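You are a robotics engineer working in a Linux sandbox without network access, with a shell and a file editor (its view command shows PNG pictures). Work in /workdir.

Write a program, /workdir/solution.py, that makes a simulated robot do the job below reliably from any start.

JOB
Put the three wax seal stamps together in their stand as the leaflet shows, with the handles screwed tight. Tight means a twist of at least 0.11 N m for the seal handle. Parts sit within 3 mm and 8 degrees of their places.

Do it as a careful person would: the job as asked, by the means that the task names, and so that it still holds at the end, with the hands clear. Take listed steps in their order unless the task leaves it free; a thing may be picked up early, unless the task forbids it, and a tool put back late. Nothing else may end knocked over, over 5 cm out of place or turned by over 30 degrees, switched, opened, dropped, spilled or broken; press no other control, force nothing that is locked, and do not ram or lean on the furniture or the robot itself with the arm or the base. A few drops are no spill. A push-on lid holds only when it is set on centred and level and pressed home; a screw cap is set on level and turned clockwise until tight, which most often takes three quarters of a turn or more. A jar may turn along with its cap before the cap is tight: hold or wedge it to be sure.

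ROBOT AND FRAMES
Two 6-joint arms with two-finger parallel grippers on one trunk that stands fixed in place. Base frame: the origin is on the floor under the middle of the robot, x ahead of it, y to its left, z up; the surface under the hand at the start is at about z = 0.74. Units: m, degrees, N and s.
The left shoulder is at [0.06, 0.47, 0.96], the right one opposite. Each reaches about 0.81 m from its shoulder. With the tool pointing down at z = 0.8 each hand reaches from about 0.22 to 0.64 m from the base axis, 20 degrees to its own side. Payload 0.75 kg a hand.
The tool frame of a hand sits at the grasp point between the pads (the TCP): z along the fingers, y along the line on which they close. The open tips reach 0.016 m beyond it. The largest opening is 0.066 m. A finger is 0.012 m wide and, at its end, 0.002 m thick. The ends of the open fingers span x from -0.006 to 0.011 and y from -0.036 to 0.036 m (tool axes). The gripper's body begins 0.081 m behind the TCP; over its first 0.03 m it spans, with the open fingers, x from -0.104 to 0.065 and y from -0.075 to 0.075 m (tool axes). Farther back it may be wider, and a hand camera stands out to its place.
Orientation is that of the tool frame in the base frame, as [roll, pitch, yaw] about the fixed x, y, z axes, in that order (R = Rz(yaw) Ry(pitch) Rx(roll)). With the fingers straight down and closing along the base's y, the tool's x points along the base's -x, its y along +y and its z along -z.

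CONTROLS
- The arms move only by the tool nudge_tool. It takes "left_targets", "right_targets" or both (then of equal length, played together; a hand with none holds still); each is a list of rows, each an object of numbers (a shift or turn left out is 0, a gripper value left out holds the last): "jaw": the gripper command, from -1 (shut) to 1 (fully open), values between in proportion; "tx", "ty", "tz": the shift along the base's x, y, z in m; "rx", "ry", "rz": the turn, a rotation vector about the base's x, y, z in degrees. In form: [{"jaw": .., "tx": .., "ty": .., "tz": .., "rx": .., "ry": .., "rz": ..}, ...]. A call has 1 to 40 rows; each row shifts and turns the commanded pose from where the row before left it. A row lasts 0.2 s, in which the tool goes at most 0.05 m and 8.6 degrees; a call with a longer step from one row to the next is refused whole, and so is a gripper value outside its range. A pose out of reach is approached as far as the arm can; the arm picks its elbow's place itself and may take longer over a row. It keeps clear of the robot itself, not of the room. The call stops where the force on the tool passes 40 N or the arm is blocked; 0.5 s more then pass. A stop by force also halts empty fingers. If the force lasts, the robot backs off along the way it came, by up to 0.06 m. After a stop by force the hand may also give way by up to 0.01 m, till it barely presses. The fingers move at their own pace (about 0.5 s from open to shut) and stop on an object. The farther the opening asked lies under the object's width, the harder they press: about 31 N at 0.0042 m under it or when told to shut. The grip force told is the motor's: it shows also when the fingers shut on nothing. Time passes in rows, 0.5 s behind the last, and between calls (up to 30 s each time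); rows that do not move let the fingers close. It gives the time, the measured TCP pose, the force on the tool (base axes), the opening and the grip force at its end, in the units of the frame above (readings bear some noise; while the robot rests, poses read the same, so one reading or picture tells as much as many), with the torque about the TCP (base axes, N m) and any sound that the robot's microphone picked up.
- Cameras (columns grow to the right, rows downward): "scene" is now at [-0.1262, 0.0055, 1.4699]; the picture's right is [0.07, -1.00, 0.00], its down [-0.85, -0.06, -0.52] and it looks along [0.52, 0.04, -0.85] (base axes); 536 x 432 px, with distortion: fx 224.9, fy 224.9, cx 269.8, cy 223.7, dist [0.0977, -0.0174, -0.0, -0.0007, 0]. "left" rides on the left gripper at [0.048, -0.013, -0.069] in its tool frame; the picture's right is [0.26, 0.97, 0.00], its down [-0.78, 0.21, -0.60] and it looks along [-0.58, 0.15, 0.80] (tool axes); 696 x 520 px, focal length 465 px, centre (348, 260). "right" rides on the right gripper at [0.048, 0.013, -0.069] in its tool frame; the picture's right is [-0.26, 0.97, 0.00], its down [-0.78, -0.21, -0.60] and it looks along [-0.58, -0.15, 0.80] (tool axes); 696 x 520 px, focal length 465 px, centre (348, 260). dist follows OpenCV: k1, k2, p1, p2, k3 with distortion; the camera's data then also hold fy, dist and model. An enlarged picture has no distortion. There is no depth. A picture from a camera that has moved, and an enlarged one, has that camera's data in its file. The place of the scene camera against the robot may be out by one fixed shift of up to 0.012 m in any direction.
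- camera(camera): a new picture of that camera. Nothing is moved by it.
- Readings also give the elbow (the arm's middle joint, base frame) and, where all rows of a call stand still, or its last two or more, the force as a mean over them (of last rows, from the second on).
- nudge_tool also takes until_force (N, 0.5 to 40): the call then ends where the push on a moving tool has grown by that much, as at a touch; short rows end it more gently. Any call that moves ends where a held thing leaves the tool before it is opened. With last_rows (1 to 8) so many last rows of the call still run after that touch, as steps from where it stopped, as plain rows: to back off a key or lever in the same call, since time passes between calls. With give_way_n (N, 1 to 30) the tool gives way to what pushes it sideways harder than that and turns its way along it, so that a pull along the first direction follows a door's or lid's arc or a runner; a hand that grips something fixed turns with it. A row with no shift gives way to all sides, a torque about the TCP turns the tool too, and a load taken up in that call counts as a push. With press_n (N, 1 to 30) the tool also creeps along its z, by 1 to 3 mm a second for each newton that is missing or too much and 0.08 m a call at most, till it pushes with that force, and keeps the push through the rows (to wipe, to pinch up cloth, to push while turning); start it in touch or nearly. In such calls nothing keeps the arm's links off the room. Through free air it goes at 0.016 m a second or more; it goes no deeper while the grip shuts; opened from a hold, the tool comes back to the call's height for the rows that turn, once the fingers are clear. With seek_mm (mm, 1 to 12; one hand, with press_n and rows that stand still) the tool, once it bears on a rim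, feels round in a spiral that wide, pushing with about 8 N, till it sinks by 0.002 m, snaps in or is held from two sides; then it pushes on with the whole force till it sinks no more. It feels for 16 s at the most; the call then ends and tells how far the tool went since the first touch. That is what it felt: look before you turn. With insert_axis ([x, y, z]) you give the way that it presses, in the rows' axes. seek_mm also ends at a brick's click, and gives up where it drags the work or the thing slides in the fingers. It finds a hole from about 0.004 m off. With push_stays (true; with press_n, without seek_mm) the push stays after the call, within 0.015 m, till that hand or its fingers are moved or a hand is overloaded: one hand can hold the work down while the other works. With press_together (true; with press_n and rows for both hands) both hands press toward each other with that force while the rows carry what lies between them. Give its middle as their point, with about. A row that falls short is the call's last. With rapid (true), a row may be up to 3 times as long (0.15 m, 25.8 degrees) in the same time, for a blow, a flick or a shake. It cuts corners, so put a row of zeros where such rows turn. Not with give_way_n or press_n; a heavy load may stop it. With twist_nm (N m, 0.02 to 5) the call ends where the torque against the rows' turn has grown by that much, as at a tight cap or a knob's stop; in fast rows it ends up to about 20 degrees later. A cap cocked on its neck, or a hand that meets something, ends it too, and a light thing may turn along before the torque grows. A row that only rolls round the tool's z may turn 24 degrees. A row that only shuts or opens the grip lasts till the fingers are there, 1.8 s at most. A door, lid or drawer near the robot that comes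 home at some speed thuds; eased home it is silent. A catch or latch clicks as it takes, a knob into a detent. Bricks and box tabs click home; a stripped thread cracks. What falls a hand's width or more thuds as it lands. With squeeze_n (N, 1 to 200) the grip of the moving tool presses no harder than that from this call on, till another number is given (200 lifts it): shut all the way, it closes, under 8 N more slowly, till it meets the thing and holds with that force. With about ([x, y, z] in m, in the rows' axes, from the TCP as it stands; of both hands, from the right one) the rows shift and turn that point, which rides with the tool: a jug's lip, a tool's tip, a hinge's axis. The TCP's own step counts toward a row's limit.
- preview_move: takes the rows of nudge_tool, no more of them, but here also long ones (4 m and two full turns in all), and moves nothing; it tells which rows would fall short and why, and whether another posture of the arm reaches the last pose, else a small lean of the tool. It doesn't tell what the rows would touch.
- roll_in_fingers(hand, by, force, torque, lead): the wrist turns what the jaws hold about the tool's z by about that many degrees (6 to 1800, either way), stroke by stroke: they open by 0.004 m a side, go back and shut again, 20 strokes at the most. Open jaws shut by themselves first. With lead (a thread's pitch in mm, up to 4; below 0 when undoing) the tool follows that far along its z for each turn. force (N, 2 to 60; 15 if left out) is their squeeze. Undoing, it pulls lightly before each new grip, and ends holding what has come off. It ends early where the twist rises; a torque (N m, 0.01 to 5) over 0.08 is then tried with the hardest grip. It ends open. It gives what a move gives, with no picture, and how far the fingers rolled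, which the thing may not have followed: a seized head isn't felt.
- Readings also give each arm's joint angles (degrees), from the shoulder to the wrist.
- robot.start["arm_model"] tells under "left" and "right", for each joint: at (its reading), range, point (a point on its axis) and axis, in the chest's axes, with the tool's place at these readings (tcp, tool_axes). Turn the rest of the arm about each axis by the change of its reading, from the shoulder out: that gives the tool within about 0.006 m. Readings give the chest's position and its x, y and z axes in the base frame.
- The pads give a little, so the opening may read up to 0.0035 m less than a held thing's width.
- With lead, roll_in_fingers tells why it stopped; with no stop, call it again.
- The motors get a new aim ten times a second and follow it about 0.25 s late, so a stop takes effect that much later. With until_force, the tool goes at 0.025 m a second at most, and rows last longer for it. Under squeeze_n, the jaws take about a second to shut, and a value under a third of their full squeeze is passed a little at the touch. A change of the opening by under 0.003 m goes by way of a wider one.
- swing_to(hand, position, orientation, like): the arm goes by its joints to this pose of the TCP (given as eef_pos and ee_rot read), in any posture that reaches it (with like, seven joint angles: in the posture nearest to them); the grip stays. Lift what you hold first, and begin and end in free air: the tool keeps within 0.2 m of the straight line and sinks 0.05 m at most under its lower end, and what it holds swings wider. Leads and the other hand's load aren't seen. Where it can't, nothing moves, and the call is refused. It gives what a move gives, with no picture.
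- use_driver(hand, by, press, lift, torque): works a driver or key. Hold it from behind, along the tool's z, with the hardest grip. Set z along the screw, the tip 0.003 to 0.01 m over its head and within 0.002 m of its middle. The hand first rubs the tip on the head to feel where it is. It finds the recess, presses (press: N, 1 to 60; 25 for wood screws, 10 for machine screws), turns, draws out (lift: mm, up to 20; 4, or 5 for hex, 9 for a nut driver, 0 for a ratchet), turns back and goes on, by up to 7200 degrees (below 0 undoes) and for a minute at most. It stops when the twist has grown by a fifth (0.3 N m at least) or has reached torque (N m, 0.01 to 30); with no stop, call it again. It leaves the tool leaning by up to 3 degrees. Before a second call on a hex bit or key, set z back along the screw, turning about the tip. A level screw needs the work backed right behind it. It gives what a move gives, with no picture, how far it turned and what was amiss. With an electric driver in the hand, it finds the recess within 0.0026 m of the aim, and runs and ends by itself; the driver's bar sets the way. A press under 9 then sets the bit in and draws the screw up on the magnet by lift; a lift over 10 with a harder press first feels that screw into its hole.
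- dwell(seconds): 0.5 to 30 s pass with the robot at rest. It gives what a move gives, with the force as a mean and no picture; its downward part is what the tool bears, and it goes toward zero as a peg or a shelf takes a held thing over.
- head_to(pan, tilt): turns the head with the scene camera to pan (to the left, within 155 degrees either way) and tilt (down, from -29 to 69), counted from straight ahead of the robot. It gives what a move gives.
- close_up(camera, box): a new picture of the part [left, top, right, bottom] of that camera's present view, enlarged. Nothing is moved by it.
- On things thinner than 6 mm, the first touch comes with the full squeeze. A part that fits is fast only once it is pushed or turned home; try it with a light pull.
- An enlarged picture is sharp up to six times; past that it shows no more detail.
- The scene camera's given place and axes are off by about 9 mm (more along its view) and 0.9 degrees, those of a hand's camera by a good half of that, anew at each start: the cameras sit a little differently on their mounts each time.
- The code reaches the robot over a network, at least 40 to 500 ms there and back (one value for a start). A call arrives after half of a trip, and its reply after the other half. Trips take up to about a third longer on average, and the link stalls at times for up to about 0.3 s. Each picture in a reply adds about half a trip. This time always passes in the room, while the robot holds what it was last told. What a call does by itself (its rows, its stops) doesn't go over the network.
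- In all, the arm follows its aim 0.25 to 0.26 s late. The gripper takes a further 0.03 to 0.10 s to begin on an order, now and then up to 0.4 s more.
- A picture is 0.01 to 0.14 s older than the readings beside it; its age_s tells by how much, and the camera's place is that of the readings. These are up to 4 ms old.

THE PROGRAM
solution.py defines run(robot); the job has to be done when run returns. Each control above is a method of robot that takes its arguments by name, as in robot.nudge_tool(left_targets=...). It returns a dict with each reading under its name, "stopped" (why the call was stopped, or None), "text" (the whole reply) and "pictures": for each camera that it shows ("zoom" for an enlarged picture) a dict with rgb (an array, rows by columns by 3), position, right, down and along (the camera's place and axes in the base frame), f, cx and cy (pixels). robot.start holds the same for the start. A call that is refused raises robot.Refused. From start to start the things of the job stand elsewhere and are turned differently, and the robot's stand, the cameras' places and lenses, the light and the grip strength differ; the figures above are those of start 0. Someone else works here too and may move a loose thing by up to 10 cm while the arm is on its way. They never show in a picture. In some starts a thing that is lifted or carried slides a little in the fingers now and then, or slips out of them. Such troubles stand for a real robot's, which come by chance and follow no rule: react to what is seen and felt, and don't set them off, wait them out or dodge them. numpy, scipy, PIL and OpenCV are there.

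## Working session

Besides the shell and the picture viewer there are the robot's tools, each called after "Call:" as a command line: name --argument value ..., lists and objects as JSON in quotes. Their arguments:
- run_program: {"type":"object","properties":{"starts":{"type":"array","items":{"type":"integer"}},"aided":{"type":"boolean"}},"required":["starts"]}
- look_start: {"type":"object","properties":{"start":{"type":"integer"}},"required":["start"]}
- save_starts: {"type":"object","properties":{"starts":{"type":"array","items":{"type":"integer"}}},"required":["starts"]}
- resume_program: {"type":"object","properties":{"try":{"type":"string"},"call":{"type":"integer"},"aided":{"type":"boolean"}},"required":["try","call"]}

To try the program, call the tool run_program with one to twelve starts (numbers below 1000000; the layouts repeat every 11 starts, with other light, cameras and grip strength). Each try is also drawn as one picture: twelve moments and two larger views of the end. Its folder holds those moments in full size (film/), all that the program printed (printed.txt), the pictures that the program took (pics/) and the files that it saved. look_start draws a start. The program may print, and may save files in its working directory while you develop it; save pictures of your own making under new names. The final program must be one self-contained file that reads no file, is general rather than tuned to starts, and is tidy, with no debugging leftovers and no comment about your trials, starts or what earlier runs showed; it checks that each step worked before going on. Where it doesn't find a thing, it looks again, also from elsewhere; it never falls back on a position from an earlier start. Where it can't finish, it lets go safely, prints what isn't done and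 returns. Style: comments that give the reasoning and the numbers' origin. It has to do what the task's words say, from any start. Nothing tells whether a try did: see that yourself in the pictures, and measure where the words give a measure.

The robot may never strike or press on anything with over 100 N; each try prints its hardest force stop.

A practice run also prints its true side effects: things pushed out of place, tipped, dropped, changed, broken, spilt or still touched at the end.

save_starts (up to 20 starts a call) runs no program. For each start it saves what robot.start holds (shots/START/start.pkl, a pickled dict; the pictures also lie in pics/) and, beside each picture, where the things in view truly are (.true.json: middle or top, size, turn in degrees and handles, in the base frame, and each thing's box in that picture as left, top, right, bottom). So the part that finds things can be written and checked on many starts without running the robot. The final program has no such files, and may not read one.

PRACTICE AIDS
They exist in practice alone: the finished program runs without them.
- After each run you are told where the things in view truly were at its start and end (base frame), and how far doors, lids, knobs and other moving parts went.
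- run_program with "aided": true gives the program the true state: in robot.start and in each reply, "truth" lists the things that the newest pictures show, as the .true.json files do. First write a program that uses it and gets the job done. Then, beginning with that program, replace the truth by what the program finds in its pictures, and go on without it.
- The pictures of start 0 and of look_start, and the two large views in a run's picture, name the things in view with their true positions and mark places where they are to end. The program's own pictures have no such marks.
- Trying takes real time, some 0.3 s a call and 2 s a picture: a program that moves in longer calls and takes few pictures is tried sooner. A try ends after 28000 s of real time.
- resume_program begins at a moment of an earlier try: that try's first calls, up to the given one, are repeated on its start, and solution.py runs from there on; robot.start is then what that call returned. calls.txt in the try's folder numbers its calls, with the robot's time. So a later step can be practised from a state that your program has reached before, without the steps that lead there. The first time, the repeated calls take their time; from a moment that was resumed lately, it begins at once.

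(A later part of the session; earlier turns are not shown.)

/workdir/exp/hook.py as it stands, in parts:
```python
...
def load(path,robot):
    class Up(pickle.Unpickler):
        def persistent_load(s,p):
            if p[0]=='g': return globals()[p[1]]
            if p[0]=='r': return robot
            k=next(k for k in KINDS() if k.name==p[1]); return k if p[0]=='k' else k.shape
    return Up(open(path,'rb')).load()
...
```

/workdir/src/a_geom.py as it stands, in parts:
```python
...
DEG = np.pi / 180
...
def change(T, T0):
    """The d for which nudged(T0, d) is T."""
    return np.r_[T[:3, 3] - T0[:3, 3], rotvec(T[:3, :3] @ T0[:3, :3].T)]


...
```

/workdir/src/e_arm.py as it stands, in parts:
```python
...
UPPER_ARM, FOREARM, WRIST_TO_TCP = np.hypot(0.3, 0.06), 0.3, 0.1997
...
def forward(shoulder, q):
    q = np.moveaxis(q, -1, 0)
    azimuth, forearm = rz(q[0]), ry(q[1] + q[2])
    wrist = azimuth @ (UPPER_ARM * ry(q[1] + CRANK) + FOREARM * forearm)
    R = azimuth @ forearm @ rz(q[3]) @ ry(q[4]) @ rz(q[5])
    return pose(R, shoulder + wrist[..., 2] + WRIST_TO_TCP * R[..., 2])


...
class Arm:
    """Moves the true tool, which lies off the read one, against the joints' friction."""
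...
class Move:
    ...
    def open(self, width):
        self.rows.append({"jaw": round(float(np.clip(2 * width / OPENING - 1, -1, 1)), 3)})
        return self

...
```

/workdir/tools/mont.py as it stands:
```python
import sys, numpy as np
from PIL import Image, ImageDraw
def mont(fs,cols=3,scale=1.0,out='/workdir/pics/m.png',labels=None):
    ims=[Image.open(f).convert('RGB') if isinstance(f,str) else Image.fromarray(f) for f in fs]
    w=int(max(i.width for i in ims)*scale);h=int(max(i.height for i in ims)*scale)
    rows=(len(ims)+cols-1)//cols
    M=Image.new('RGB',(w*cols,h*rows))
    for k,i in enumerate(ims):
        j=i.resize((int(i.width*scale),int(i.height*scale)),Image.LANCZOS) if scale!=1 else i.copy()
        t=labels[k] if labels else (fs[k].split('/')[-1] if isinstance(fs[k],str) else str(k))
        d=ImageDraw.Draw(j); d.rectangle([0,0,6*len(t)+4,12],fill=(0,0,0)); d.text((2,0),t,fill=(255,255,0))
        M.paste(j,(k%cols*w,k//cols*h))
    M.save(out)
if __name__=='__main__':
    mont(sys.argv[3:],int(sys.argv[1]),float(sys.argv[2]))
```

```bash
cd /workdir && cat exp/hook.py exp/e21.py
```

```text
# ======== dev hooks
import pickle, time, traceback, io, functools
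np.set_printoptions(suppress=True,linewidth=200,precision=2)
U=np.r_[[1e3]*3,[1/DEG]*3]
LOG=[]; NP=[0]; NC=[0]; NPIC=[0]; NOW=[0.0]; OUT=open('dbg.txt','w'); JOB=[None]; TRUTH={}; RESUME=None
def say(*a): print('[%d %.0fs]'%(NC[0],NOW[0]),*a,file=OUT,flush=True)
def slim(r):
    r=dict(r); r['pictures']={k:{a:b for a,b in p.items() if a!='rgb'} for k,p in r.get('pictures',{}).items()}; return r
_call=Link.call
def call(self,name,**k):
    try: r=_call(self,name,**k)
    except Exception as e: say('REFUSED',name,e); raise
    NC[0]+=1; NOW[0]=r.get('time',NOW[0]); NPIC[0]+=len(r.get('pictures',{}))
    if 'truth' in r: TRUTH['now']=r['truth']
    j=JOB[0]
    LOG.append((name,k,slim(r),time.time(),[(a.aim,a.error(),a.q) for a in j.arms] if j else None))
    if r.get('stopped'): say('STOP',r['stopped'])
    for l in r['text'].split('\n'):
        if any(w in l.lower() for w in('sound','heard','click','thud','crack')): say('TEXT',l)
    return r
Link.call=call
NAMES={'square seal die':'square die','hexagonal seal die':'hexagonal die','oblong seal die':'oblong die','seal collar':'collar','seal handle':'handle','seal stand':'stand'}
def truth_of(thing):
    c=apply(thing.pose(),thing.kind.middle)
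    ts=[t for t in TRUTH.get('now',[]) if NAMES.get(t['name'],'?') in thing.kind.name]
    return min(ts,key=lambda t:norm(np.array(t['centre'])-c),default=None)
def versus(thing):
    t=truth_of(thing)
    if t is None or thing.kind is STAND: return ''
    return 'err %s tilt %.0f/%s yaw %.0f/%s'%(((apply(thing.pose(),thing.kind.middle)-t['centre'])*1e3).round(1),lean_of(thing.pose())/DEG,t.get('tilt'),heading(thing.pose()[:3,0])/DEG,t.get('yaw'))
def overlay(view,shape,Ts,others):
    im=(255*(view.rgb/255.)**.7).astype(np.uint8)
    for T,col in zip(Ts,((255,0,255),(0,255,0))):
        for u,v in view.outline(shape,T,others,spacing=5)[1].round().astype(int): im[v:v+1,u:u+2]=col
    return im
_fit=World.fit
def fit(self,shot,thing,*a,**k):
    T,_,S=self.belief.expect(self.relation(shot,thing)); t=time.process_time()
    f=_fit(self,shot,thing,*a,**k); NP[0]+=1
    C=shot.camera(self.belief.value)
    self.last='#%d %s %s sup %.2f n %d sur %.1f d %s %.1fs'%(NP[0],shot.arm.name[0] if shot.arm else 's',thing,f.support,f.count,f.surprise,(change(C@f.T,C@T)*U).round(1),time.process_time()-t)
    if f.count and (shot.arm or f.support<.4): cv2.imwrite('fit%03d.jpg'%NP[0],overlay(shot.view,thing.shape,(T,f.T),self.in_front(shot,thing))[...,::-1],[1,85])
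    return f
World.fit=fit
_see=World.see
def see(self,shot,thing,*a,**k):
    r=_see(self,shot,thing,*a,**k); say('    see',r,self.last,versus(thing) if r else ''); return r
World.see=see
def desc(arm):
    T=arm.pose(); az=heading(-np.cross(UP,T[:3,1])); lean=np.arctan2(T[:3,2]@[np.cos(az),np.sin(az),0],-T[2,2])
    return '%s %s az%.0f l%.0f bend%.0f w%.1f F%s M%s'%(arm.name[0],(T[:3,3]*1e3).round(1),az/DEG,lean/DEG,(arm.q[2]-CRANK)/DEG,arm.width*1e3,np.array(arm.reading('wrist_force')).round(0),np.array(arm.reading('torque')))
def show(x):
    if isinstance(x,Arm): return x.name
    if isinstance(x,Thing): return str(x)
    if isinstance(x,Seat): return 'seat '+x.kind.name
    if isinstance(x,Plan): return 'plan %s %s direct %s'%(x.part,x.part.pose()[:3,3].round(3).tolist(),x.direct)
    if isinstance(x,float): return '%.4f'%x
    return str(x) if isinstance(x,(bool,int,str,type(None))) else '.'
def traced(cls,name):
    f=getattr(cls,name)
    @functools.wraps(f)
    def g(self,*a,**k):
        t=time.process_time()
        if name in('screw','insert','set_down','recover','survey','search','transfer','take_post'): say(name,*map(show,a))
        try: r=f(self,*a,**k)
        except (Trouble,Halted) as e: say(' ',name,'RAISED',e); raise
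        arm=next((x for x in (self,)+a if isinstance(x,Arm)),None)
        say(' ',name,'->',show(r),desc(arm) if arm else '','cpu %.1f'%(time.process_time()-t)); return r
    setattr(cls,name,g)
for n in 'next_move transfer reach_for pick lower set_down insert screw recover survey search take_post release'.split(): traced(Job,n)
traced(Arm,'trim')
_tight=Job.is_tight
def is_tight(self,seat):
    r=_tight(self,seat); t=truth_of(seat.part); say('  stroke %.0f'%(seat.turned/DEG),np.array(seat.twists[-1:]),r,t and (t['centre'],t.get('yaw'))); return r
Job.is_tight=is_tight
class Pk(pickle.Pickler):
    def persistent_id(s,x):
        if isinstance(x,type) and globals().get(x.__name__) is x and x.__name__!='Rotation': return ('g',x.__name__)
        if isinstance(x,Kind): return ('k',x.name)
        if isinstance(x,Shape): return ('s',next(k.name for k in KINDS() if k.shape is x))
        if x is JOB[0].world.link.robot: return ('r','')
def KINDS(): return [STAND,BOARD,LEAFLET,COLLAR]+[k for s in STAMPS for k in s[1:]]
def load(path,robot):
    class Up(pickle.Unpickler):
        def persistent_load(s,p):
            if p[0]=='g': return globals()[p[1]]
            if p[0]=='r': return robot
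            k=next(k for k in KINDS() if k.name==p[1]); return k if p[0]=='k' else k.shape
    return Up(open(path,'rb')).load()
def checkpoint(job):
    r=job.world.link.reading; job.world.link.reading=slim(r)
    Pk(open('state%04d.pkl'%NC[0],'wb')).dump(job); job.world.link.reading=r
for n in('next_move','screw'):
    def g(self,*a,_f=getattr(Job,n)):
        checkpoint(self); pickle.dump(LOG,open('log.pkl','wb')); return _f(self,*a)
    setattr(Job,n,g)
_init=Job.__init__
def init(self,robot):
    if RESUME:
        d='/workdir/runs/%s/'%RESUME[0]
        class R:
            start=pickle.load(open(d+'start.pkl','rb'))
            def __getattr__(s,n): return getattr(robot,n)
        r=R(); vars(self).update(vars(load(d+'state%04d.pkl'%RESUME[1],r))); NC[0]=RESUME[1]; self.begin=lambda:None
        pickle.dump(r.start,open('start.pkl','wb'))
    else:
        _init(self,robot); pickle.dump(robot.start,open('start.pkl','wb'))
    JOB[0]=self
Job.__init__=init
Job.__getstate__=lambda s:{k:v for k,v in vars(s).items() if k!='begin'}
_run=run
def run(robot):
    try: _run(robot)
    except Exception: say(traceback.format_exc()); print('EXC',traceback.format_exc()[-300:])
    finally: pickle.dump(LOG,open('log.pkl','wb')); print('sim %.0f s, %d calls, %d pictures, cpu %.0f'%(NOW[0],NC[0],NPIC[0],time.process_time()))

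def run(robot):
    job=Job(robot); w=job.world; out=[]; prev=[]
    try:
        for a in job.arms: job.park(a)
        for a in job.arms:
            # body map
            for az,lean,z,y in ((0,0,.765,0),(0,25,.765,0),(0,45,.775,0),(-45,36,.775,-.12),(-90,30,.765,0),(90,30,.765,.15),(0,25,.80,.2),(180,20,.765,.3),(-60,55,.79,-.08),(0,25,.765,.4),(0,0,.765,.4)):
                T=pose(leaning(az*DEG*a.sign,lean*DEG),(.40,y*a.sign,z)); rows=[]; A=a.aim
                for B in (shifted(T,UP*.15),T):
                    d=change(B,A); rows.append(dict(zip(('tx','ty','tz','rx','ry','rz'),np.r_[d[:3],d[3:]/DEG].tolist()))); A=B
                rows+=[{'tx':-.007}]*38
                try: t=w.link.call('preview_move',**{a.name+'_targets':rows})['text']
                except Exception as e: t=str(e)
                prev.append((a.name,T,t))
            break
        for a,(az,lean,p) in zip(job.arms,((-40,22,(.54,.08,.88)),(43,35,(.54,.02,.87)))):
            T=pose(leaning(az*DEG,lean*DEG),p)
            a.parked=False; a.go(a.between(a.q,inverse(a.shoulder,shifted(T,UP*.02)))); a.go(a.straight(a.pose(),T,.004))
            def step(tag,d):
                qa=inverse(a.shoulder,a.aim)+np.array(d)*DEG; B=forward(a.shoulder,qa); d=change(B,a.aim); d=np.r_[d[:3].round(4),(d[3:]/DEG).round(2)]
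                a.aim=nudged(a.aim,np.r_[d[:3],d[3:]*DEG])
                r=w.link.call('nudge_tool',**{a.name+'_targets':[dict(zip(('tx','ty','tz','rx','ry','rz'),d.tolist())),{}]})
                out.append((a.name,tag,inverse(a.shoulder,a.aim),a.q,r[a.name+'_joint angles'],r[a.name+'_eef_pos'],r[a.name+'_wrist_force'],r[a.name+'_torque']))
            e=np.eye(6)
            for s in [1]*10+[-1]*20+[1]*10: step('p.15',e[4]*.15*s)
            for s in [1]*3+[-1]*6+[1]*3: step('p.6',e[4]*.6*s)
            for s in [1]*6+[-1]*12+[1]*6: step('w',e[0]*.08*s)
            for s in [1]*8+[-1]*16+[1]*8: step('s',e[1]*.3*s)
            for s in [1]*6+[-1]*12+[1]*6: step('e',e[2]*.25*s)
            a.go(a.straight(a.pose(),shifted(a.pose(),UP*.03),.01)); job.park(a)
    except Exception: say(traceback.format_exc()); print('EXC')
    pickle.dump((out,prev),open('out.pkl','wb'))
```

```bash
cd /workdir && cat > tools/a21.py <<'E'
import pickle,numpy as np,sys
np.set_printoptions(suppress=True,linewidth=200,precision=2)
out,prev=pickle.load(open('runs/021_start%s/out.pkl'%sys.argv[1],'rb'))
D=np.pi/180
if sys.argv[2]=='p':
    for n,T,t in prev:
        print(T[:3,3], T[:3,2]); print('   ',t[:420].replace('\n',' | '))
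else:
    arm,tags=sys.argv[2],sys.argv[3].split(',')
    o=[x for x in out if x[0][0]==arm]
    a0,q0=o[0][2],o[0][3]
    for x in o:
        if x[1] in tags: print(x[1].ljust(5),'aim',(x[2]-a0)/D,'q',(x[3]-q0)/D,'lead',(x[2]-x[3])/D,(np.array(x[5])-o[0][5])*1e3)
E
python3 tools/a21.py 1 p; python3 tools/a21.py 1 l p.15,p.6
```

```text
[0.4  0.   0.77] [ 0.  0. -1.]
    left hand would fall short: row 27, 28, 29, 30, 31, 32, 33, 34, 35, 36, 37, 38, 39, 40 (row 27: the arm would meet the robot's body; short by 0.008 m and 0.0 degrees; no clear posture reaches the last pose from here)
[0.4  0.   0.77] [ 0.42  0.   -0.91]
    left hand would fall short: row 21, 22, 23, 24, 25, 26, 27, 28, 29, 30, 31, 32, 33, 34, 35, 36, 37, 38, 39, 40 (row 21: the arm would meet the robot's body; short by 0.005 m and 0.0 degrees; no clear posture reaches the last pose from here)
[0.4  0.   0.78] [ 0.71  0.   -0.71]
    left hand would fall short: row 20, 21, 22, 23, 24, 25, 26, 27, 28, 29, 30, 31, 32, 33, 34, 35, 36, 37, 38, 39, 40 (row 20: the arm would meet the robot's body; short by 0.009 m and 0.0 degrees; no clear posture reaches the last pose from here)
[ 0.4  -0.12  0.78] [ 0.42 -0.42 -0.81]
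    left hand would fall short: row 21, 22, 23, 24, 25, 26, 27, 28, 29, 30, 31, 32, 33, 34, 35, 36, 37, 38, 39, 40 (row 21: the arm would meet the robot's body; short by 0.008 m and 0.0 degrees; no clear posture reaches the last pose from here)
[0.4  0.   0.77] [ 0.   -0.5  -0.87]
    left hand would fall short: row 24, 25, 26, 27, 28, 29, 30, 31, 32, 33, 34, 35, 36, 37, 38, 39, 40 (row 24: the arm would meet the robot's body; short by 0.007 m and 0.0 degrees; no clear posture reaches the last pose from here)
[0.4  0.15 0.77] [ 0.    0.5  -0.87]
    left hand would fall short: row 24, 25, 26, 27, 28, 29, 30, 31, 32, 33, 34, 35, 36, 37, 38, 39, 40 (row 24: the arm would meet the robot's body; short by 0.007 m and 0.0 degrees; no clear posture reaches the last pose from here)
[0.4 0.2 0.8] [ 0.42  0.   -0.91]
    left hand would fall short: row 28, 29, 30, 31, 32, 33, 34, 35, 36, 37, 38, 39, 40 (row 28: the arm would meet the robot's body; short by 0.007 m and 0.0 degrees; no clear posture reaches the last pose from here)
[0.4  0.3  0.77] [-0.34  0.   -0.94]
    left hand would fall short: row 1, 2, 3, 4, 5, 6, 7, 8, 9, 10, 11, 12, 13, 14, 15, 16, 17, 18, 19, 20, 21, 22, 23, 24, 25, 26, 27, 28, 29, 30, 31, 32, 33, 34, 35, 36, 37, 38, 39, 40 (row 1: joint 6 at its end (1 is at the shoulder); short by 0.025 m and 26.0 degrees; no clear posture reaches the last pose from here)
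[ 0.4  -0.08  0.79] [ 0.41 -0.71 -0.57]
    left hand would fall short: row 2, 3, 4, 5, 6, 7, 8, 9, 10, 11, 12, 13, 14, 15, 16, 17, 18, 19, 20, 21, 22, 23, 24, 25, 26, 27, 28, 29, 30, 31, 32, 33, 34, 35, 36, 37, 38, 39, 40 (row 2: the arm can't take that pose from this posture; short by 0.081 m and 0.0 degrees; no clear posture reaches the last pose from here)
[0.4  0.4  0.77] [ 0.42  0.   -0.91]
    left hand would fall short: row 21, 22, 23, 24, 25, 26, 27, 28, 29, 30, 31, 32, 33, 34, 35, 36, 37, 38, 39, 40 (row 21: the arm would meet the robot's body; short by 0.005 m and 0.0 degrees; no clear posture reaches the last pose from here)
[0.4  0.4  0.77] [ 0.  0. -1.]
    left hand would fall short: row 27, 28, 29, 30, 31, 32, 33, 34, 35, 36, 37, 38, 39, 40 (row 27: the arm would meet the robot's body; short by 0.008 m and 0.0 degrees; no clear posture reaches the last pose from here)
p.15  aim [0. 0. 0. 0. 0. 0.] q [0. 0. 0. 0. 0. 0.] lead [-0.23 -0.24 -0.68  0.22  0.44 -0.02] [0. 0. 0.]
p.15  aim [-0.   -0.    0.01 -0.01  0.15  0.  ] q [-0.05  0.21  0.    0.19  0.38  0.03] lead [-0.19 -0.46 -0.68  0.02  0.2  -0.05] [-1.2  1.  -2.8]
p.15  aim [-0.   -0.01  0.02 -0.01  0.29  0.  ] q [-0.06  0.24 -0.01  0.2   0.36  0.02] lead [-0.18 -0.49 -0.66  0.01  0.37 -0.04] [-1.2  0.9 -3. ]
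p.15  aim [-0.   -0.01  0.02 -0.02  0.44  0.  ] q [-0.22  0.32 -0.19  0.53  0.76 -0.32] lead [-0.01 -0.57 -0.47 -0.32  0.11  0.3 ] [-2.2  0.6 -3.2]
p.15  aim [-0.   -0.01  0.03 -0.02  0.58  0.  ] q [-0.23  0.33 -0.17  0.48  0.73 -0.21] lead [-0.01 -0.59 -0.48 -0.29  0.29  0.19] [-2.3  0.5 -3.4]
p.15  aim [-0.   -0.02  0.04 -0.03  0.73  0.  ] q [-0.22  0.32  0.01  0.48  0.66 -0.2 ] lead [-0.01 -0.58 -0.65 -0.29  0.51  0.18] [-2.7  0.9 -4.4]
p.15  aim [-0.   -0.02  0.04 -0.04  0.88  0.  ] q [-0.22  0.29  0.01  0.3   1.5  -0.19] lead [-0.02 -0.55 -0.64 -0.12 -0.19  0.17] [-5.1  2.2 -5. ]
p.15  aim [-0.   -0.02  0.05 -0.04  1.02  0.  ] q [-0.23  0.33 -0.09  0.31  1.56 -0.2 ] lead [-0.01 -0.6  -0.54 -0.13 -0.1   0.18] [-5.   2.  -4.9]
p.15  aim [-0.   -0.03  0.06 -0.05  1.17  0.  ] q [-0.23  0.36 -0.16  0.31  1.59 -0.2 ] lead [-0.   -0.63 -0.47 -0.14  0.02  0.18] [-4.9  1.9 -4.9]
p.15  aim [-0.   -0.03  0.06 -0.05  1.31  0.  ] q [-0.24  0.39 -0.    0.31  1.41 -0.22] lead [ 0.01 -0.66 -0.61 -0.15  0.34  0.2 ] [-5.1  1.9 -5.9]
p.15  aim [-0.   -0.03  0.06 -0.05  1.17  0.  ] q [-0.24  0.37  0.08  0.31  1.34 -0.22] lead [ 0.01 -0.64 -0.71 -0.14  0.27  0.2 ] [-5.2  2.  -6.2]
p.15  aim [-0.   -0.02  0.05 -0.04  1.02  0.  ] q [-0.24  0.38  0.09  0.31  1.32 -0.22] lead [ 0.01 -0.64 -0.72 -0.13  0.14  0.2 ] [-5.2  2.  -6.3]
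p.15  aim [-0.   -0.02  0.04 -0.04  0.88  0.  ] q [-0.24  0.39 -0.14  0.32  1.64 -0.22] lead [ 0.01 -0.66 -0.5  -0.13 -0.33  0.2 ] [-5.2  2.  -5.4]
p.15  aim [-0.   -0.02  0.04 -0.03  0.73  0.  ] q [-0.22  0.47 -0.12  0.29  0.95 -0.19] lead [-0.01 -0.73 -0.52 -0.1   0.22  0.17] [-3.5  0.8 -5.5]
p.15  aim [-0.   -0.01  0.03 -0.02  0.58  0.  ] q [-0.23  0.47 -0.06  0.29  0.89 -0.19] lead [-0.   -0.73 -0.59 -0.1   0.14  0.17] [-3.6  0.8 -5.8]
p.15  aim [-0.   -0.01  0.02 -0.02  0.44  0.  ] q [-0.23  0.47 -0.06  0.29  0.89 -0.19] lead [-0.   -0.73 -0.59 -0.09 -0.01  0.17] [-3.6  0.8 -5.8]
p.15  aim [-0.   -0.01  0.02 -0.01  0.29  0.  ] q [-0.23  0.51 -0.38  0.3   1.26 -0.2 ] lead [-0.   -0.76 -0.29 -0.09 -0.53  0.18] [-3.5  0.7 -4.7]
p.15  aim [-0.   -0.    0.01 -0.01  0.15  0.  ] q [-0.24  0.58 -0.36  0.29  0.57 -0.2 ] lead [ 0.01 -0.83 -0.32 -0.07  0.01  0.18] [-2.  -0.7 -4.7]
p.15  aim [ 0.  0.  0. -0. -0.  0.] q [-0.24  0.56 -0.27  0.29  0.5  -0.2 ] lead [ 0.01 -0.81 -0.41 -0.07 -0.06  0.18] [-2.1 -0.6 -5. ]
p.15  aim [ 0.    0.   -0.01  0.01 -0.15 -0.  ] q [-0.24  0.59 -0.34  0.29  0.54 -0.2 ] lead [ 0.01 -0.83 -0.35 -0.06 -0.25  0.18] [-2.  -0.7 -4.9]
p.15  aim [ 0.    0.01 -0.02  0.01 -0.29 -0.  ] q [-0.2   0.57 -0.59  0.27  0.72 -0.16] lead [-0.03 -0.8  -0.1  -0.04 -0.57  0.14] [-1.3 -0.8 -3.3]
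p.15  aim [ 0.    0.01 -0.02  0.02 -0.44 -0.  ] q [-0.23  0.61 -0.43  0.26 -0.08 -0.18] lead [ 0.   -0.84 -0.27 -0.03  0.08  0.16] [-0.1 -2.2 -3.7]
p.15  aim [ 0.    0.02 -0.03  0.02 -0.59 -0.  ] q [-0.24  0.61 -0.37  0.27 -0.15 -0.19] lead [ 0.01 -0.84 -0.35 -0.02  0.01  0.17] [-0.2 -2.2 -4.1]
p.15  aim [ 0.    0.02 -0.04  0.03 -0.73 -0.  ] q [-0.23  0.59 -0.35  0.26 -0.15 -0.18] lead [-0.   -0.81 -0.37 -0.01 -0.14  0.16] [-0.2 -2.1 -4. ]
p.15  aim [ 0.    0.03 -0.05  0.04 -0.88 -0.  ] q [-0.26  0.65 -0.59  0.4   0.13 -0.29] lead [ 0.03 -0.86 -0.14 -0.15 -0.57  0.27] [-0.1 -2.1 -3.4]
p.15  aim [ 0.    0.03 -0.06  0.04 -1.03 -0.  ] q [-0.27  0.66 -0.6   0.39 -0.47 -0.29] lead [ 0.03 -0.87 -0.14 -0.13 -0.12  0.27] [ 1.4 -3.4 -2.7]
p.15  aim [ 0.    0.04 -0.07  0.05 -1.17 -0.  ] q [-0.26  0.64 -0.52  0.39 -0.53 -0.29] lead [ 0.03 -0.84 -0.23 -0.12 -0.21  0.27] [ 1.3 -3.3 -2.9]
p.15  aim [ 0.    0.05 -0.07  0.05 -1.32 -0.  ] q [-0.26  0.66 -0.55  0.39 -0.51 -0.28] lead [ 0.02 -0.86 -0.2  -0.11 -0.37  0.26] [ 1.4 -3.3 -2.9]
p.15  aim [ 0.    0.05 -0.08  0.06 -1.47 -0.  ] q [-0.24  0.73 -0.65  0.37 -0.98 -0.26] lead [ 0.01 -0.92 -0.11 -0.09 -0.05  0.23] [ 2.9 -4.4 -2.4]
p.15  aim [ 0.    0.06 -0.09  0.07 -1.61 -0.  ] q [-0.24  0.72 -0.56  0.37 -1.07 -0.26] lead [ 0.01 -0.91 -0.22 -0.08 -0.11  0.23] [ 2.8 -4.3 -2.8]
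p.15  aim [ 0.    0.05 -0.08  0.06 -1.47 -0.  ] q [-0.25  0.69 -0.29  0.37 -1.21 -0.26] lead [ 0.02 -0.88 -0.47 -0.09  0.18  0.24] [ 2.2 -3.9 -4. ]
p.15  aim [ 0.    0.05 -0.07  0.05 -1.32 -0.  ] q [-0.25  0.66 -0.19  0.37 -1.18 -0.27] lead [ 0.02 -0.86 -0.57 -0.1   0.3   0.25] [ 1.8 -3.6 -4.4]
p.15  aim [ 0.    0.04 -0.07  0.05 -1.17 -0.  ] q [-0.26  0.79 -0.43  0.38 -0.97 -0.28] lead [ 0.03 -0.99 -0.32 -0.12  0.23  0.26] [ 1.9 -3.8 -4.5]
p.15  aim [ 0.    0.03 -0.06  0.04 -1.03 -0.  ] q [-0.27  0.76 -0.33  0.39 -0.94 -0.29] lead [ 0.03 -0.97 -0.41 -0.12  0.35  0.27] [ 1.5 -3.5 -4.9]
p.15  aim [ 0.    0.03 -0.05  0.04 -0.88 -0.  ] q [-0.26  0.75 -0.24  0.39 -1.02 -0.29] lead [ 0.03 -0.96 -0.49 -0.13  0.57  0.26] [ 1.4 -3.4 -5.2]
p.15  aim [ 0.    0.02 -0.04  0.03 -0.73 -0.  ] q [-0.22  0.79 -0.28  0.34 -0.21 -0.12] lead [-0.01 -1.01 -0.44 -0.09 -0.09  0.1 ] [-0.3 -1.6 -6.4]
p.15  aim [ 0.    0.02 -0.03  0.02 -0.59 -0.  ] q [-0.25  0.8  -0.32  0.48 -0.2  -0.23] lead [ 0.02 -1.03 -0.4  -0.23  0.05  0.21] [-0.2 -1.6 -6.4]
p.15  aim [ 0.    0.01 -0.02  0.02 -0.44 -0.  ] q [-0.26  0.76 -0.2   0.48 -0.27 -0.24] lead [ 0.02 -0.99 -0.5  -0.24  0.27  0.22] [-0.4 -1.5 -6.6]
p.15  aim [ 0.    0.01 -0.02  0.01 -0.29 -0.  ] q [-0.27  0.83 -0.32  0.5   0.28 -0.26] lead [ 0.04 -1.06 -0.38 -0.27 -0.13  0.24] [-1.5 -0.7 -7.3]
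p.15  aim [ 0.    0.   -0.01  0.01 -0.15 -0.  ] q [-0.23  0.84 -0.31  0.36  0.27 -0.14] lead [-0.   -1.08 -0.38 -0.13  0.03  0.12] [-1.5 -0.7 -7.4]
p.6   aim [-0.    0.01 -0.02  0.01  0.46 -0.01] q [-0.23  0.81 -0.28  0.37  0.56 -0.14] lead [-0.   -1.04 -0.42 -0.14  0.34  0.12] [-2.3  0.  -7.7]
p.6   aim [-0.    0.02 -0.04  0.01  1.07 -0.01] q [-0.23  0.75 -0.11  0.19  1.45 -0.13] lead [-0.01 -0.97 -0.61  0.03  0.06  0.1 ] [-5.4  1.9 -9.2]
p.6   aim [-0.    0.03 -0.05  0.01  1.68 -0.02] q [-0.23  0.79 -0.18  0.2   1.69 -0.14] lead [-0.01 -1.   -0.55  0.03  0.43  0.1 ] [-5.8  2.2 -9.4]
p.6   aim [-0.    0.02 -0.04  0.01  1.07 -0.01] q [-0.23  0.77 -0.12  0.2   1.55 -0.13] lead [-0.01 -0.99 -0.59  0.03 -0.04  0.1 ] [-5.6  2.1 -9.4]
p.6   aim [-0.    0.01 -0.02  0.01  0.46 -0.01] q [-0.24  0.82 -0.26  0.1   1.04 -0.19] lead [ 0.   -1.06 -0.44  0.12 -0.13  0.16] [-4.1  0.4 -8.5]
p.6   aim [ 0.    0.   -0.01  0.01 -0.15 -0.  ] q [-0.22  0.88 -0.08  0.2  -0.01 -0.22] lead [-0.01 -1.12 -0.61  0.03  0.3   0.2 ] [-1.9 -0.8 -9. ]
p.6   aim [ 0.    0.    0.    0.   -0.76  0.01] q [-0.27  0.85 -0.37  0.34  0.12 -0.35] lead [ 0.03 -1.09 -0.3  -0.11 -0.44  0.33] [-1.2 -1.5 -6.9]
p.6   aim [ 0.    0.    0.01  0.   -1.37  0.01] q [-0.24  0.83 -0.37  0.38 -0.77 -0.26] lead [ 0.01 -1.07 -0.3  -0.16 -0.16  0.25] [ 1.3 -3.  -5.6]
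p.6   aim [ 0.   -0.    0.01  0.   -1.97  0.02] q [-0.27  0.81 -0.37  0.39 -0.94 -0.29] lead [ 0.04 -1.05 -0.3  -0.17 -0.59  0.29] [ 1.6 -3.6 -5.1]
p.6   aim [ 0.    0.    0.01  0.   -1.37  0.01] q [-0.27  0.86 -0.41  0.39 -0.95 -0.29] lead [ 0.04 -1.1  -0.26 -0.17  0.02  0.28] [ 1.7 -3.7 -5.4]
p.6   aim [ 0.    0.    0.    0.   -0.76  0.01] q [-0.26  0.91 -0.26  0.48 -0.26 -0.24] lead [ 0.03 -1.15 -0.42 -0.26 -0.06  0.23] [-0.4 -1.5 -7.8]
p.6   aim [ 0.    0.   -0.01  0.01 -0.15 -0.  ] q [-0.25  0.91 -0.28  0.49  0.17 -0.23] lead [ 0.01 -1.15 -0.4  -0.26  0.13  0.21] [-1.3 -0.6 -8.2]
```

```bash
cd /workdir && cat tools/dev.py | head -30; cat > tools/a21b.py <<'E'
exec(open('tools/dev.py').read())
import pickle,sys
np.set_printoptions(suppress=True,linewidth=200,precision=2)
out,prev=pickle.load(open('runs/021_start%s/out.pkl'%sys.argv[1],'rb'))
arm,tags=sys.argv[2],sys.argv[3].split(',')
o=[x for x in out if x[0][0]==arm]
sh=np.array([.06,.47 if arm=='l' else -.47,.96])
def jac(q):
    T=forward(sh,q); return np.array([change(forward(sh,q+d),T) for d in 1e-5*np.eye(6)]).T/1e-5
a0,q0=o[0][2],o[0][3]
print(q0/DEG)
for x in o:
    if x[1] in tags:
        J=jac(x[3]); T=forward(sh,x[3]); F=np.array(x[6]); M=np.array(x[7])
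        tau=-J.T@np.r_[F,M]
        Jw=J.copy(); Jw[:3]=J[:3]+np.cross(J[3:].T,-T[:3,2]*WRIST_TO_TCP).T
        tw=-Jw.T@np.r_[F,M]
        print(x[1].ljust(4),'aim %5.2f'%((x[2]-a0)/DEG)[{'p':4,'w':0,'s':1,'e':2}[x[1][0]]],'lead',(x[2]-x[3])/DEG,'tauW',tw,'tgt-aim',((x[3]-x[2])/DEG+tw/(Arm.STIFFNESS*DEG)))
E
python3 tools/a21b.py 1 l p.15
```

```text
import sys, glob, pickle, json
sys.path.insert(0,'/workdir/tools')
from mont import mont
import numpy as np
np.set_printoptions(suppress=True,linewidth=200,precision=2)
for _f in sorted(glob.glob('/workdir/src/*.py')): exec(compile(open(_f).read(),_f,'exec'))
def draw(view,items,gamma=0.7,scale=1,crop=None):
    im=(255*(view.rgb/255.)**gamma).astype(np.uint8)
    if scale!=1: im=cv2.resize(im,None,fx=scale,fy=scale,interpolation=cv2.INTER_CUBIC)
    cols=[(0,255,0),(255,0,255),(0,200,255),(255,0,0),(0,0,255)]
    allp=[]
    for k,(sh,T) in enumerate(items):
        _,px,_=view.outline(sh,T,[o for j,o in enumerate(items) if j!=k],spacing=4/scale)
        allp.append(px)
        for u,v in ((px+.5)*scale-.5).round().astype(int): im[max(v,0):v+1,max(u,0):u+2]=cols[k%5]
    if crop and len(allp[0]):
        c=((allp[0].min(0)+allp[0].max(0))/2*scale).astype(int)
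        im=cv2.getRectSubPix(im,(crop,crop),(float(c[0]),float(c[1])))
    return im
def loadpic(path):
    from PIL import Image
    p=json.load(open(path.replace('.png','.json'))); p['rgb']=np.array(Image.open(path).convert('RGB')); return p
[-38.93  43.88  59.98  -0.67  54.14   1.48]
p.15 aim  0.00 lead [-0.23 -0.24 -0.68  0.22  0.44 -0.02] tauW [-0.23  1.77  0.35  0.08 -0.17  0.06] tgt-aim [ 0.09  1.05  0.8  -0.11 -0.65  0.16]
p.15 aim  0.15 lead [-0.19 -0.46 -0.68  0.02  0.2  -0.05] tauW [-0.51  2.4  -0.68  0.07  0.25  0.02] tgt-aim [-0.13  1.55  0.43  0.08  0.11  0.09]
p.15 aim  0.29 lead [-0.18 -0.49 -0.66  0.01  0.37 -0.04] tauW [-0.33  1.52  0.58  0.08 -0.06  0.03] tgt-aim [-0.03  1.18  0.86  0.11 -0.44  0.12]
p.15 aim  0.44 lead [-0.01 -0.57 -0.47 -0.32  0.11  0.3 ] tauW [-0.85  1.67 -0.51  0.06  0.28  0.  ] tgt-aim [-0.52  1.33  0.28  0.41  0.24 -0.29]
p.15 aim  0.58 lead [-0.01 -0.59 -0.48 -0.29  0.29  0.19] tauW [0.07 1.16 0.21 0.02 0.01 0.01] tgt-aim [ 0.05  1.12  0.55  0.31 -0.28 -0.15]
p.15 aim  0.73 lead [-0.01 -0.58 -0.65 -0.29  0.51  0.18] tauW [ 0.23  1.    1.35  0.05 -0.27  0.01] tgt-aim [ 0.16  1.04  1.14  0.36 -0.85 -0.16]
p.15 aim  0.88 lead [-0.02 -0.55 -0.64 -0.12 -0.19  0.17] tauW [-0.04  1.68 -1.42 -0.05  0.25 -0.04] tgt-aim [-0.01  1.31  0.13  0.05  0.5  -0.26]
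p.15 aim  1.02 lead [-0.01 -0.6  -0.54 -0.13 -0.1   0.18] tauW [ 0.04  1.73 -1.3  -0.08  0.26 -0.02] tgt-aim [ 0.03  1.38  0.07  0.02  0.42 -0.23]
p.15 aim  1.17 lead [-0.   -0.63 -0.47 -0.14  0.02  0.18] tauW [-0.15  1.34  0.47 -0.11 -0.12 -0.05] tgt-aim [-0.09  1.24  0.63 -0.02 -0.16 -0.3 ]
p.15 aim  1.31 lead [ 0.01 -0.66 -0.61 -0.15  0.34  0.2 ] tauW [-0.24  0.74  1.21 -0.08 -0.23 -0.04] tgt-aim [-0.16  1.    1.04  0.04 -0.62 -0.3 ]
p.15 aim  1.17 lead [ 0.01 -0.64 -0.71 -0.14  0.27  0.2 ] tauW [-0.42  0.85 -0.13 -0.06  0.05 -0.02] tgt-aim [-0.27  1.02  0.66  0.05 -0.2  -0.25]
p.15 aim  1.02 lead [ 0.01 -0.64 -0.72 -0.13  0.14  0.2 ] tauW [ 0.34  1.37 -0.69 -0.07  0.19  0.01] tgt-aim [ 0.21  1.27  0.47  0.04  0.11 -0.17]
p.15 aim  0.88 lead [ 0.01 -0.66 -0.5  -0.13 -0.33  0.2 ] tauW [ 0.26  1.69 -1.33 -0.05  0.27 -0.04] tgt-aim [ 0.16  1.43  0.02  0.06  0.66 -0.29]
p.15 aim  0.73 lead [-0.01 -0.73 -0.52 -0.1   0.22  0.17] tauW [-0.24  0.67  1.26  0.07 -0.31  0.04] tgt-aim [-0.14  1.04  0.97  0.2  -0.6  -0.08]
p.15 aim  0.58 lead [-0.   -0.73 -0.59 -0.1   0.14  0.17] tauW [ 0.12  1.41 -0.52  0.03  0.07  0.01] tgt-aim [ 0.08  1.37  0.4   0.15 -0.05 -0.14]
p.15 aim  0.44 lead [-0.   -0.73 -0.59 -0.09 -0.01  0.17] tauW [ 0.06  1.38 -0.48  0.03  0.04  0.05] tgt-aim [ 0.04  1.36  0.42  0.14  0.06 -0.04]
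p.15 aim  0.29 lead [-0.   -0.76 -0.29 -0.09 -0.53  0.18] tauW [-0.45  1.95 -1.28  0.03  0.28  0.03] tgt-aim [-0.28  1.65 -0.17  0.14  0.88 -0.11]
p.15 aim  0.15 lead [ 0.01 -0.83 -0.32 -0.07  0.01  0.18] tauW [-0.07  0.59  1.3   0.02 -0.27  0.03] tgt-aim [-0.05  1.1   0.78  0.1  -0.35 -0.12]
p.15 aim -0.00 lead [ 0.01 -0.81 -0.41 -0.07 -0.06  0.18] tauW [-0.26  1.66 -0.55  0.03  0.27  0.01] tgt-aim [-0.17  1.56  0.22  0.12  0.4  -0.15]
p.15 aim -0.15 lead [ 0.01 -0.83 -0.35 -0.06 -0.25  0.18] tauW [ 0.16  1.25 -0.56  0.02  0.25  0.02] tgt-aim [ 0.09  1.4   0.15  0.09  0.56 -0.12]
p.15 aim -0.29 lead [-0.03 -0.8  -0.1  -0.04 -0.57  0.14] tauW [ 0.67  1.81 -1.49  0.07  0.28  0.05] tgt-aim [ 0.45  1.63 -0.43  0.14  0.93 -0.01]
p.15 aim -0.44 lead [ 0.   -0.84 -0.27 -0.03  0.08  0.16] tauW [ 0.05  0.86  0.86  0.07 -0.3   0.05] tgt-aim [ 0.03  1.23  0.57  0.12 -0.45 -0.03]
p.15 aim -0.59 lead [ 0.01 -0.84 -0.35 -0.02  0.01  0.17] tauW [-0.1   0.99  0.69  0.06 -0.26  0.05] tgt-aim [-0.07  1.29  0.59  0.11 -0.33 -0.04]
p.15 aim -0.73 lead [-0.   -0.81 -0.37 -0.01 -0.14  0.16] tauW [ 0.05  1.28 -0.26  0.07  0.08  0.04] tgt-aim [ 0.03  1.4   0.28  0.11  0.24 -0.05]
p.15 aim -0.88 lead [ 0.03 -0.86 -0.14 -0.15 -0.57  0.27] tauW [ 0.12  1.63 -1.4   0.02  0.27  0.02] tgt-aim [ 0.04  1.6  -0.36  0.17  0.91 -0.22]
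p.15 aim -1.03 lead [ 0.03 -0.87 -0.14 -0.13 -0.12  0.27] tauW [ 0.26  0.63  0.75  0.04 -0.22 -0.01] tgt-aim [ 0.13  1.16  0.4   0.19 -0.15 -0.29]
p.15 aim -1.17 lead [ 0.03 -0.84 -0.23 -0.12 -0.21  0.27] tauW [-0.31  1.35 -0.29  0.03  0.   -0.  ] tgt-aim [-0.23  1.46  0.12  0.16  0.21 -0.28]
p.15 aim -1.32 lead [ 0.02 -0.86 -0.2  -0.11 -0.37  0.26] tauW [ 0.27  1.15 -0.33  0.02  0.02  0.02] tgt-aim [ 0.14  1.38  0.08  0.15  0.39 -0.21]
p.15 aim -1.47 lead [ 0.01 -0.92 -0.11 -0.09 -0.05  0.23] tauW [-0.28  0.33  1.04  0.04 -0.29  0.04] tgt-aim [-0.19  1.07  0.48  0.14 -0.32 -0.13]
p.15 aim -1.61 lead [ 0.01 -0.91 -0.22 -0.08 -0.11  0.23] tauW [-0.46  1.13  1.46  0.06 -0.28  0.03] tgt-aim [-0.3   1.42  0.74  0.16 -0.24 -0.15]
p.15 aim -1.47 lead [ 0.02 -0.88 -0.47 -0.09  0.18  0.24] tauW [-0.18  0.58  1.41  0.04 -0.31  0.04] tgt-aim [-0.13  1.14  0.98  0.15 -0.56 -0.14]
p.15 aim -1.32 lead [ 0.02 -0.86 -0.57 -0.1   0.3   0.25] tauW [-0.62  0.61  0.29 -0.1   0.27 -0.03] tgt-aim [-0.41  1.14  0.67 -0.03  0.03 -0.32]
p.15 aim -1.17 lead [ 0.03 -0.99 -0.32 -0.12  0.23  0.26] tauW [ 0.5   0.9   1.28 -0.09  0.04 -0.07] tgt-aim [ 0.28  1.4   0.78 -0.01 -0.19 -0.43]
p.15 aim -1.03 lead [ 0.03 -0.97 -0.41 -0.12  0.35  0.27] tauW [ 0.02  0.52  0.3  -0.08  0.24 -0.05] tgt-aim [-0.02  1.2   0.52  0.01 -0.06 -0.39]
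p.15 aim -0.88 lead [ 0.03 -0.96 -0.49 -0.13  0.57  0.26] tauW [-0.31  0.46  0.81 -0.1   0.06 -0.07] tgt-aim [-0.23  1.17  0.78 -0.02 -0.5  -0.43]
p.15 aim -0.73 lead [-0.01 -1.01 -0.44 -0.09 -0.09  0.1 ] tauW [-0.32  0.68 -0.82  0.1   0.23  0.05] tgt-aim [-0.19  1.31  0.14  0.23  0.38  0.03]
p.15 aim -0.59 lead [ 0.02 -1.03 -0.4  -0.23  0.05  0.21] tauW [ 0.2   0.25  0.91  0.07 -0.1   0.03] tgt-aim [ 0.1   1.14  0.72  0.33 -0.17 -0.12]
p.15 aim -0.44 lead [ 0.02 -0.99 -0.5  -0.24  0.27  0.22] tauW [-0.13  0.51  0.89  0.07 -0.08  0.02] tgt-aim [-0.1   1.22  0.82  0.35 -0.37 -0.17]
p.15 aim -0.29 lead [ 0.04 -1.06 -0.38 -0.27 -0.13  0.24] tauW [ 0.15  0.23 -0.62 -0.04  0.03 -0.03] tgt-aim [ 0.06  1.17  0.16  0.21  0.17 -0.32]
p.15 aim -0.15 lead [-0.   -1.08 -0.38 -0.13  0.03  0.12] tauW [-0.09  0.39  0.33 -0.07 -0.17 -0.01] tgt-aim [-0.05  1.25  0.49  0.03 -0.24 -0.15]
```

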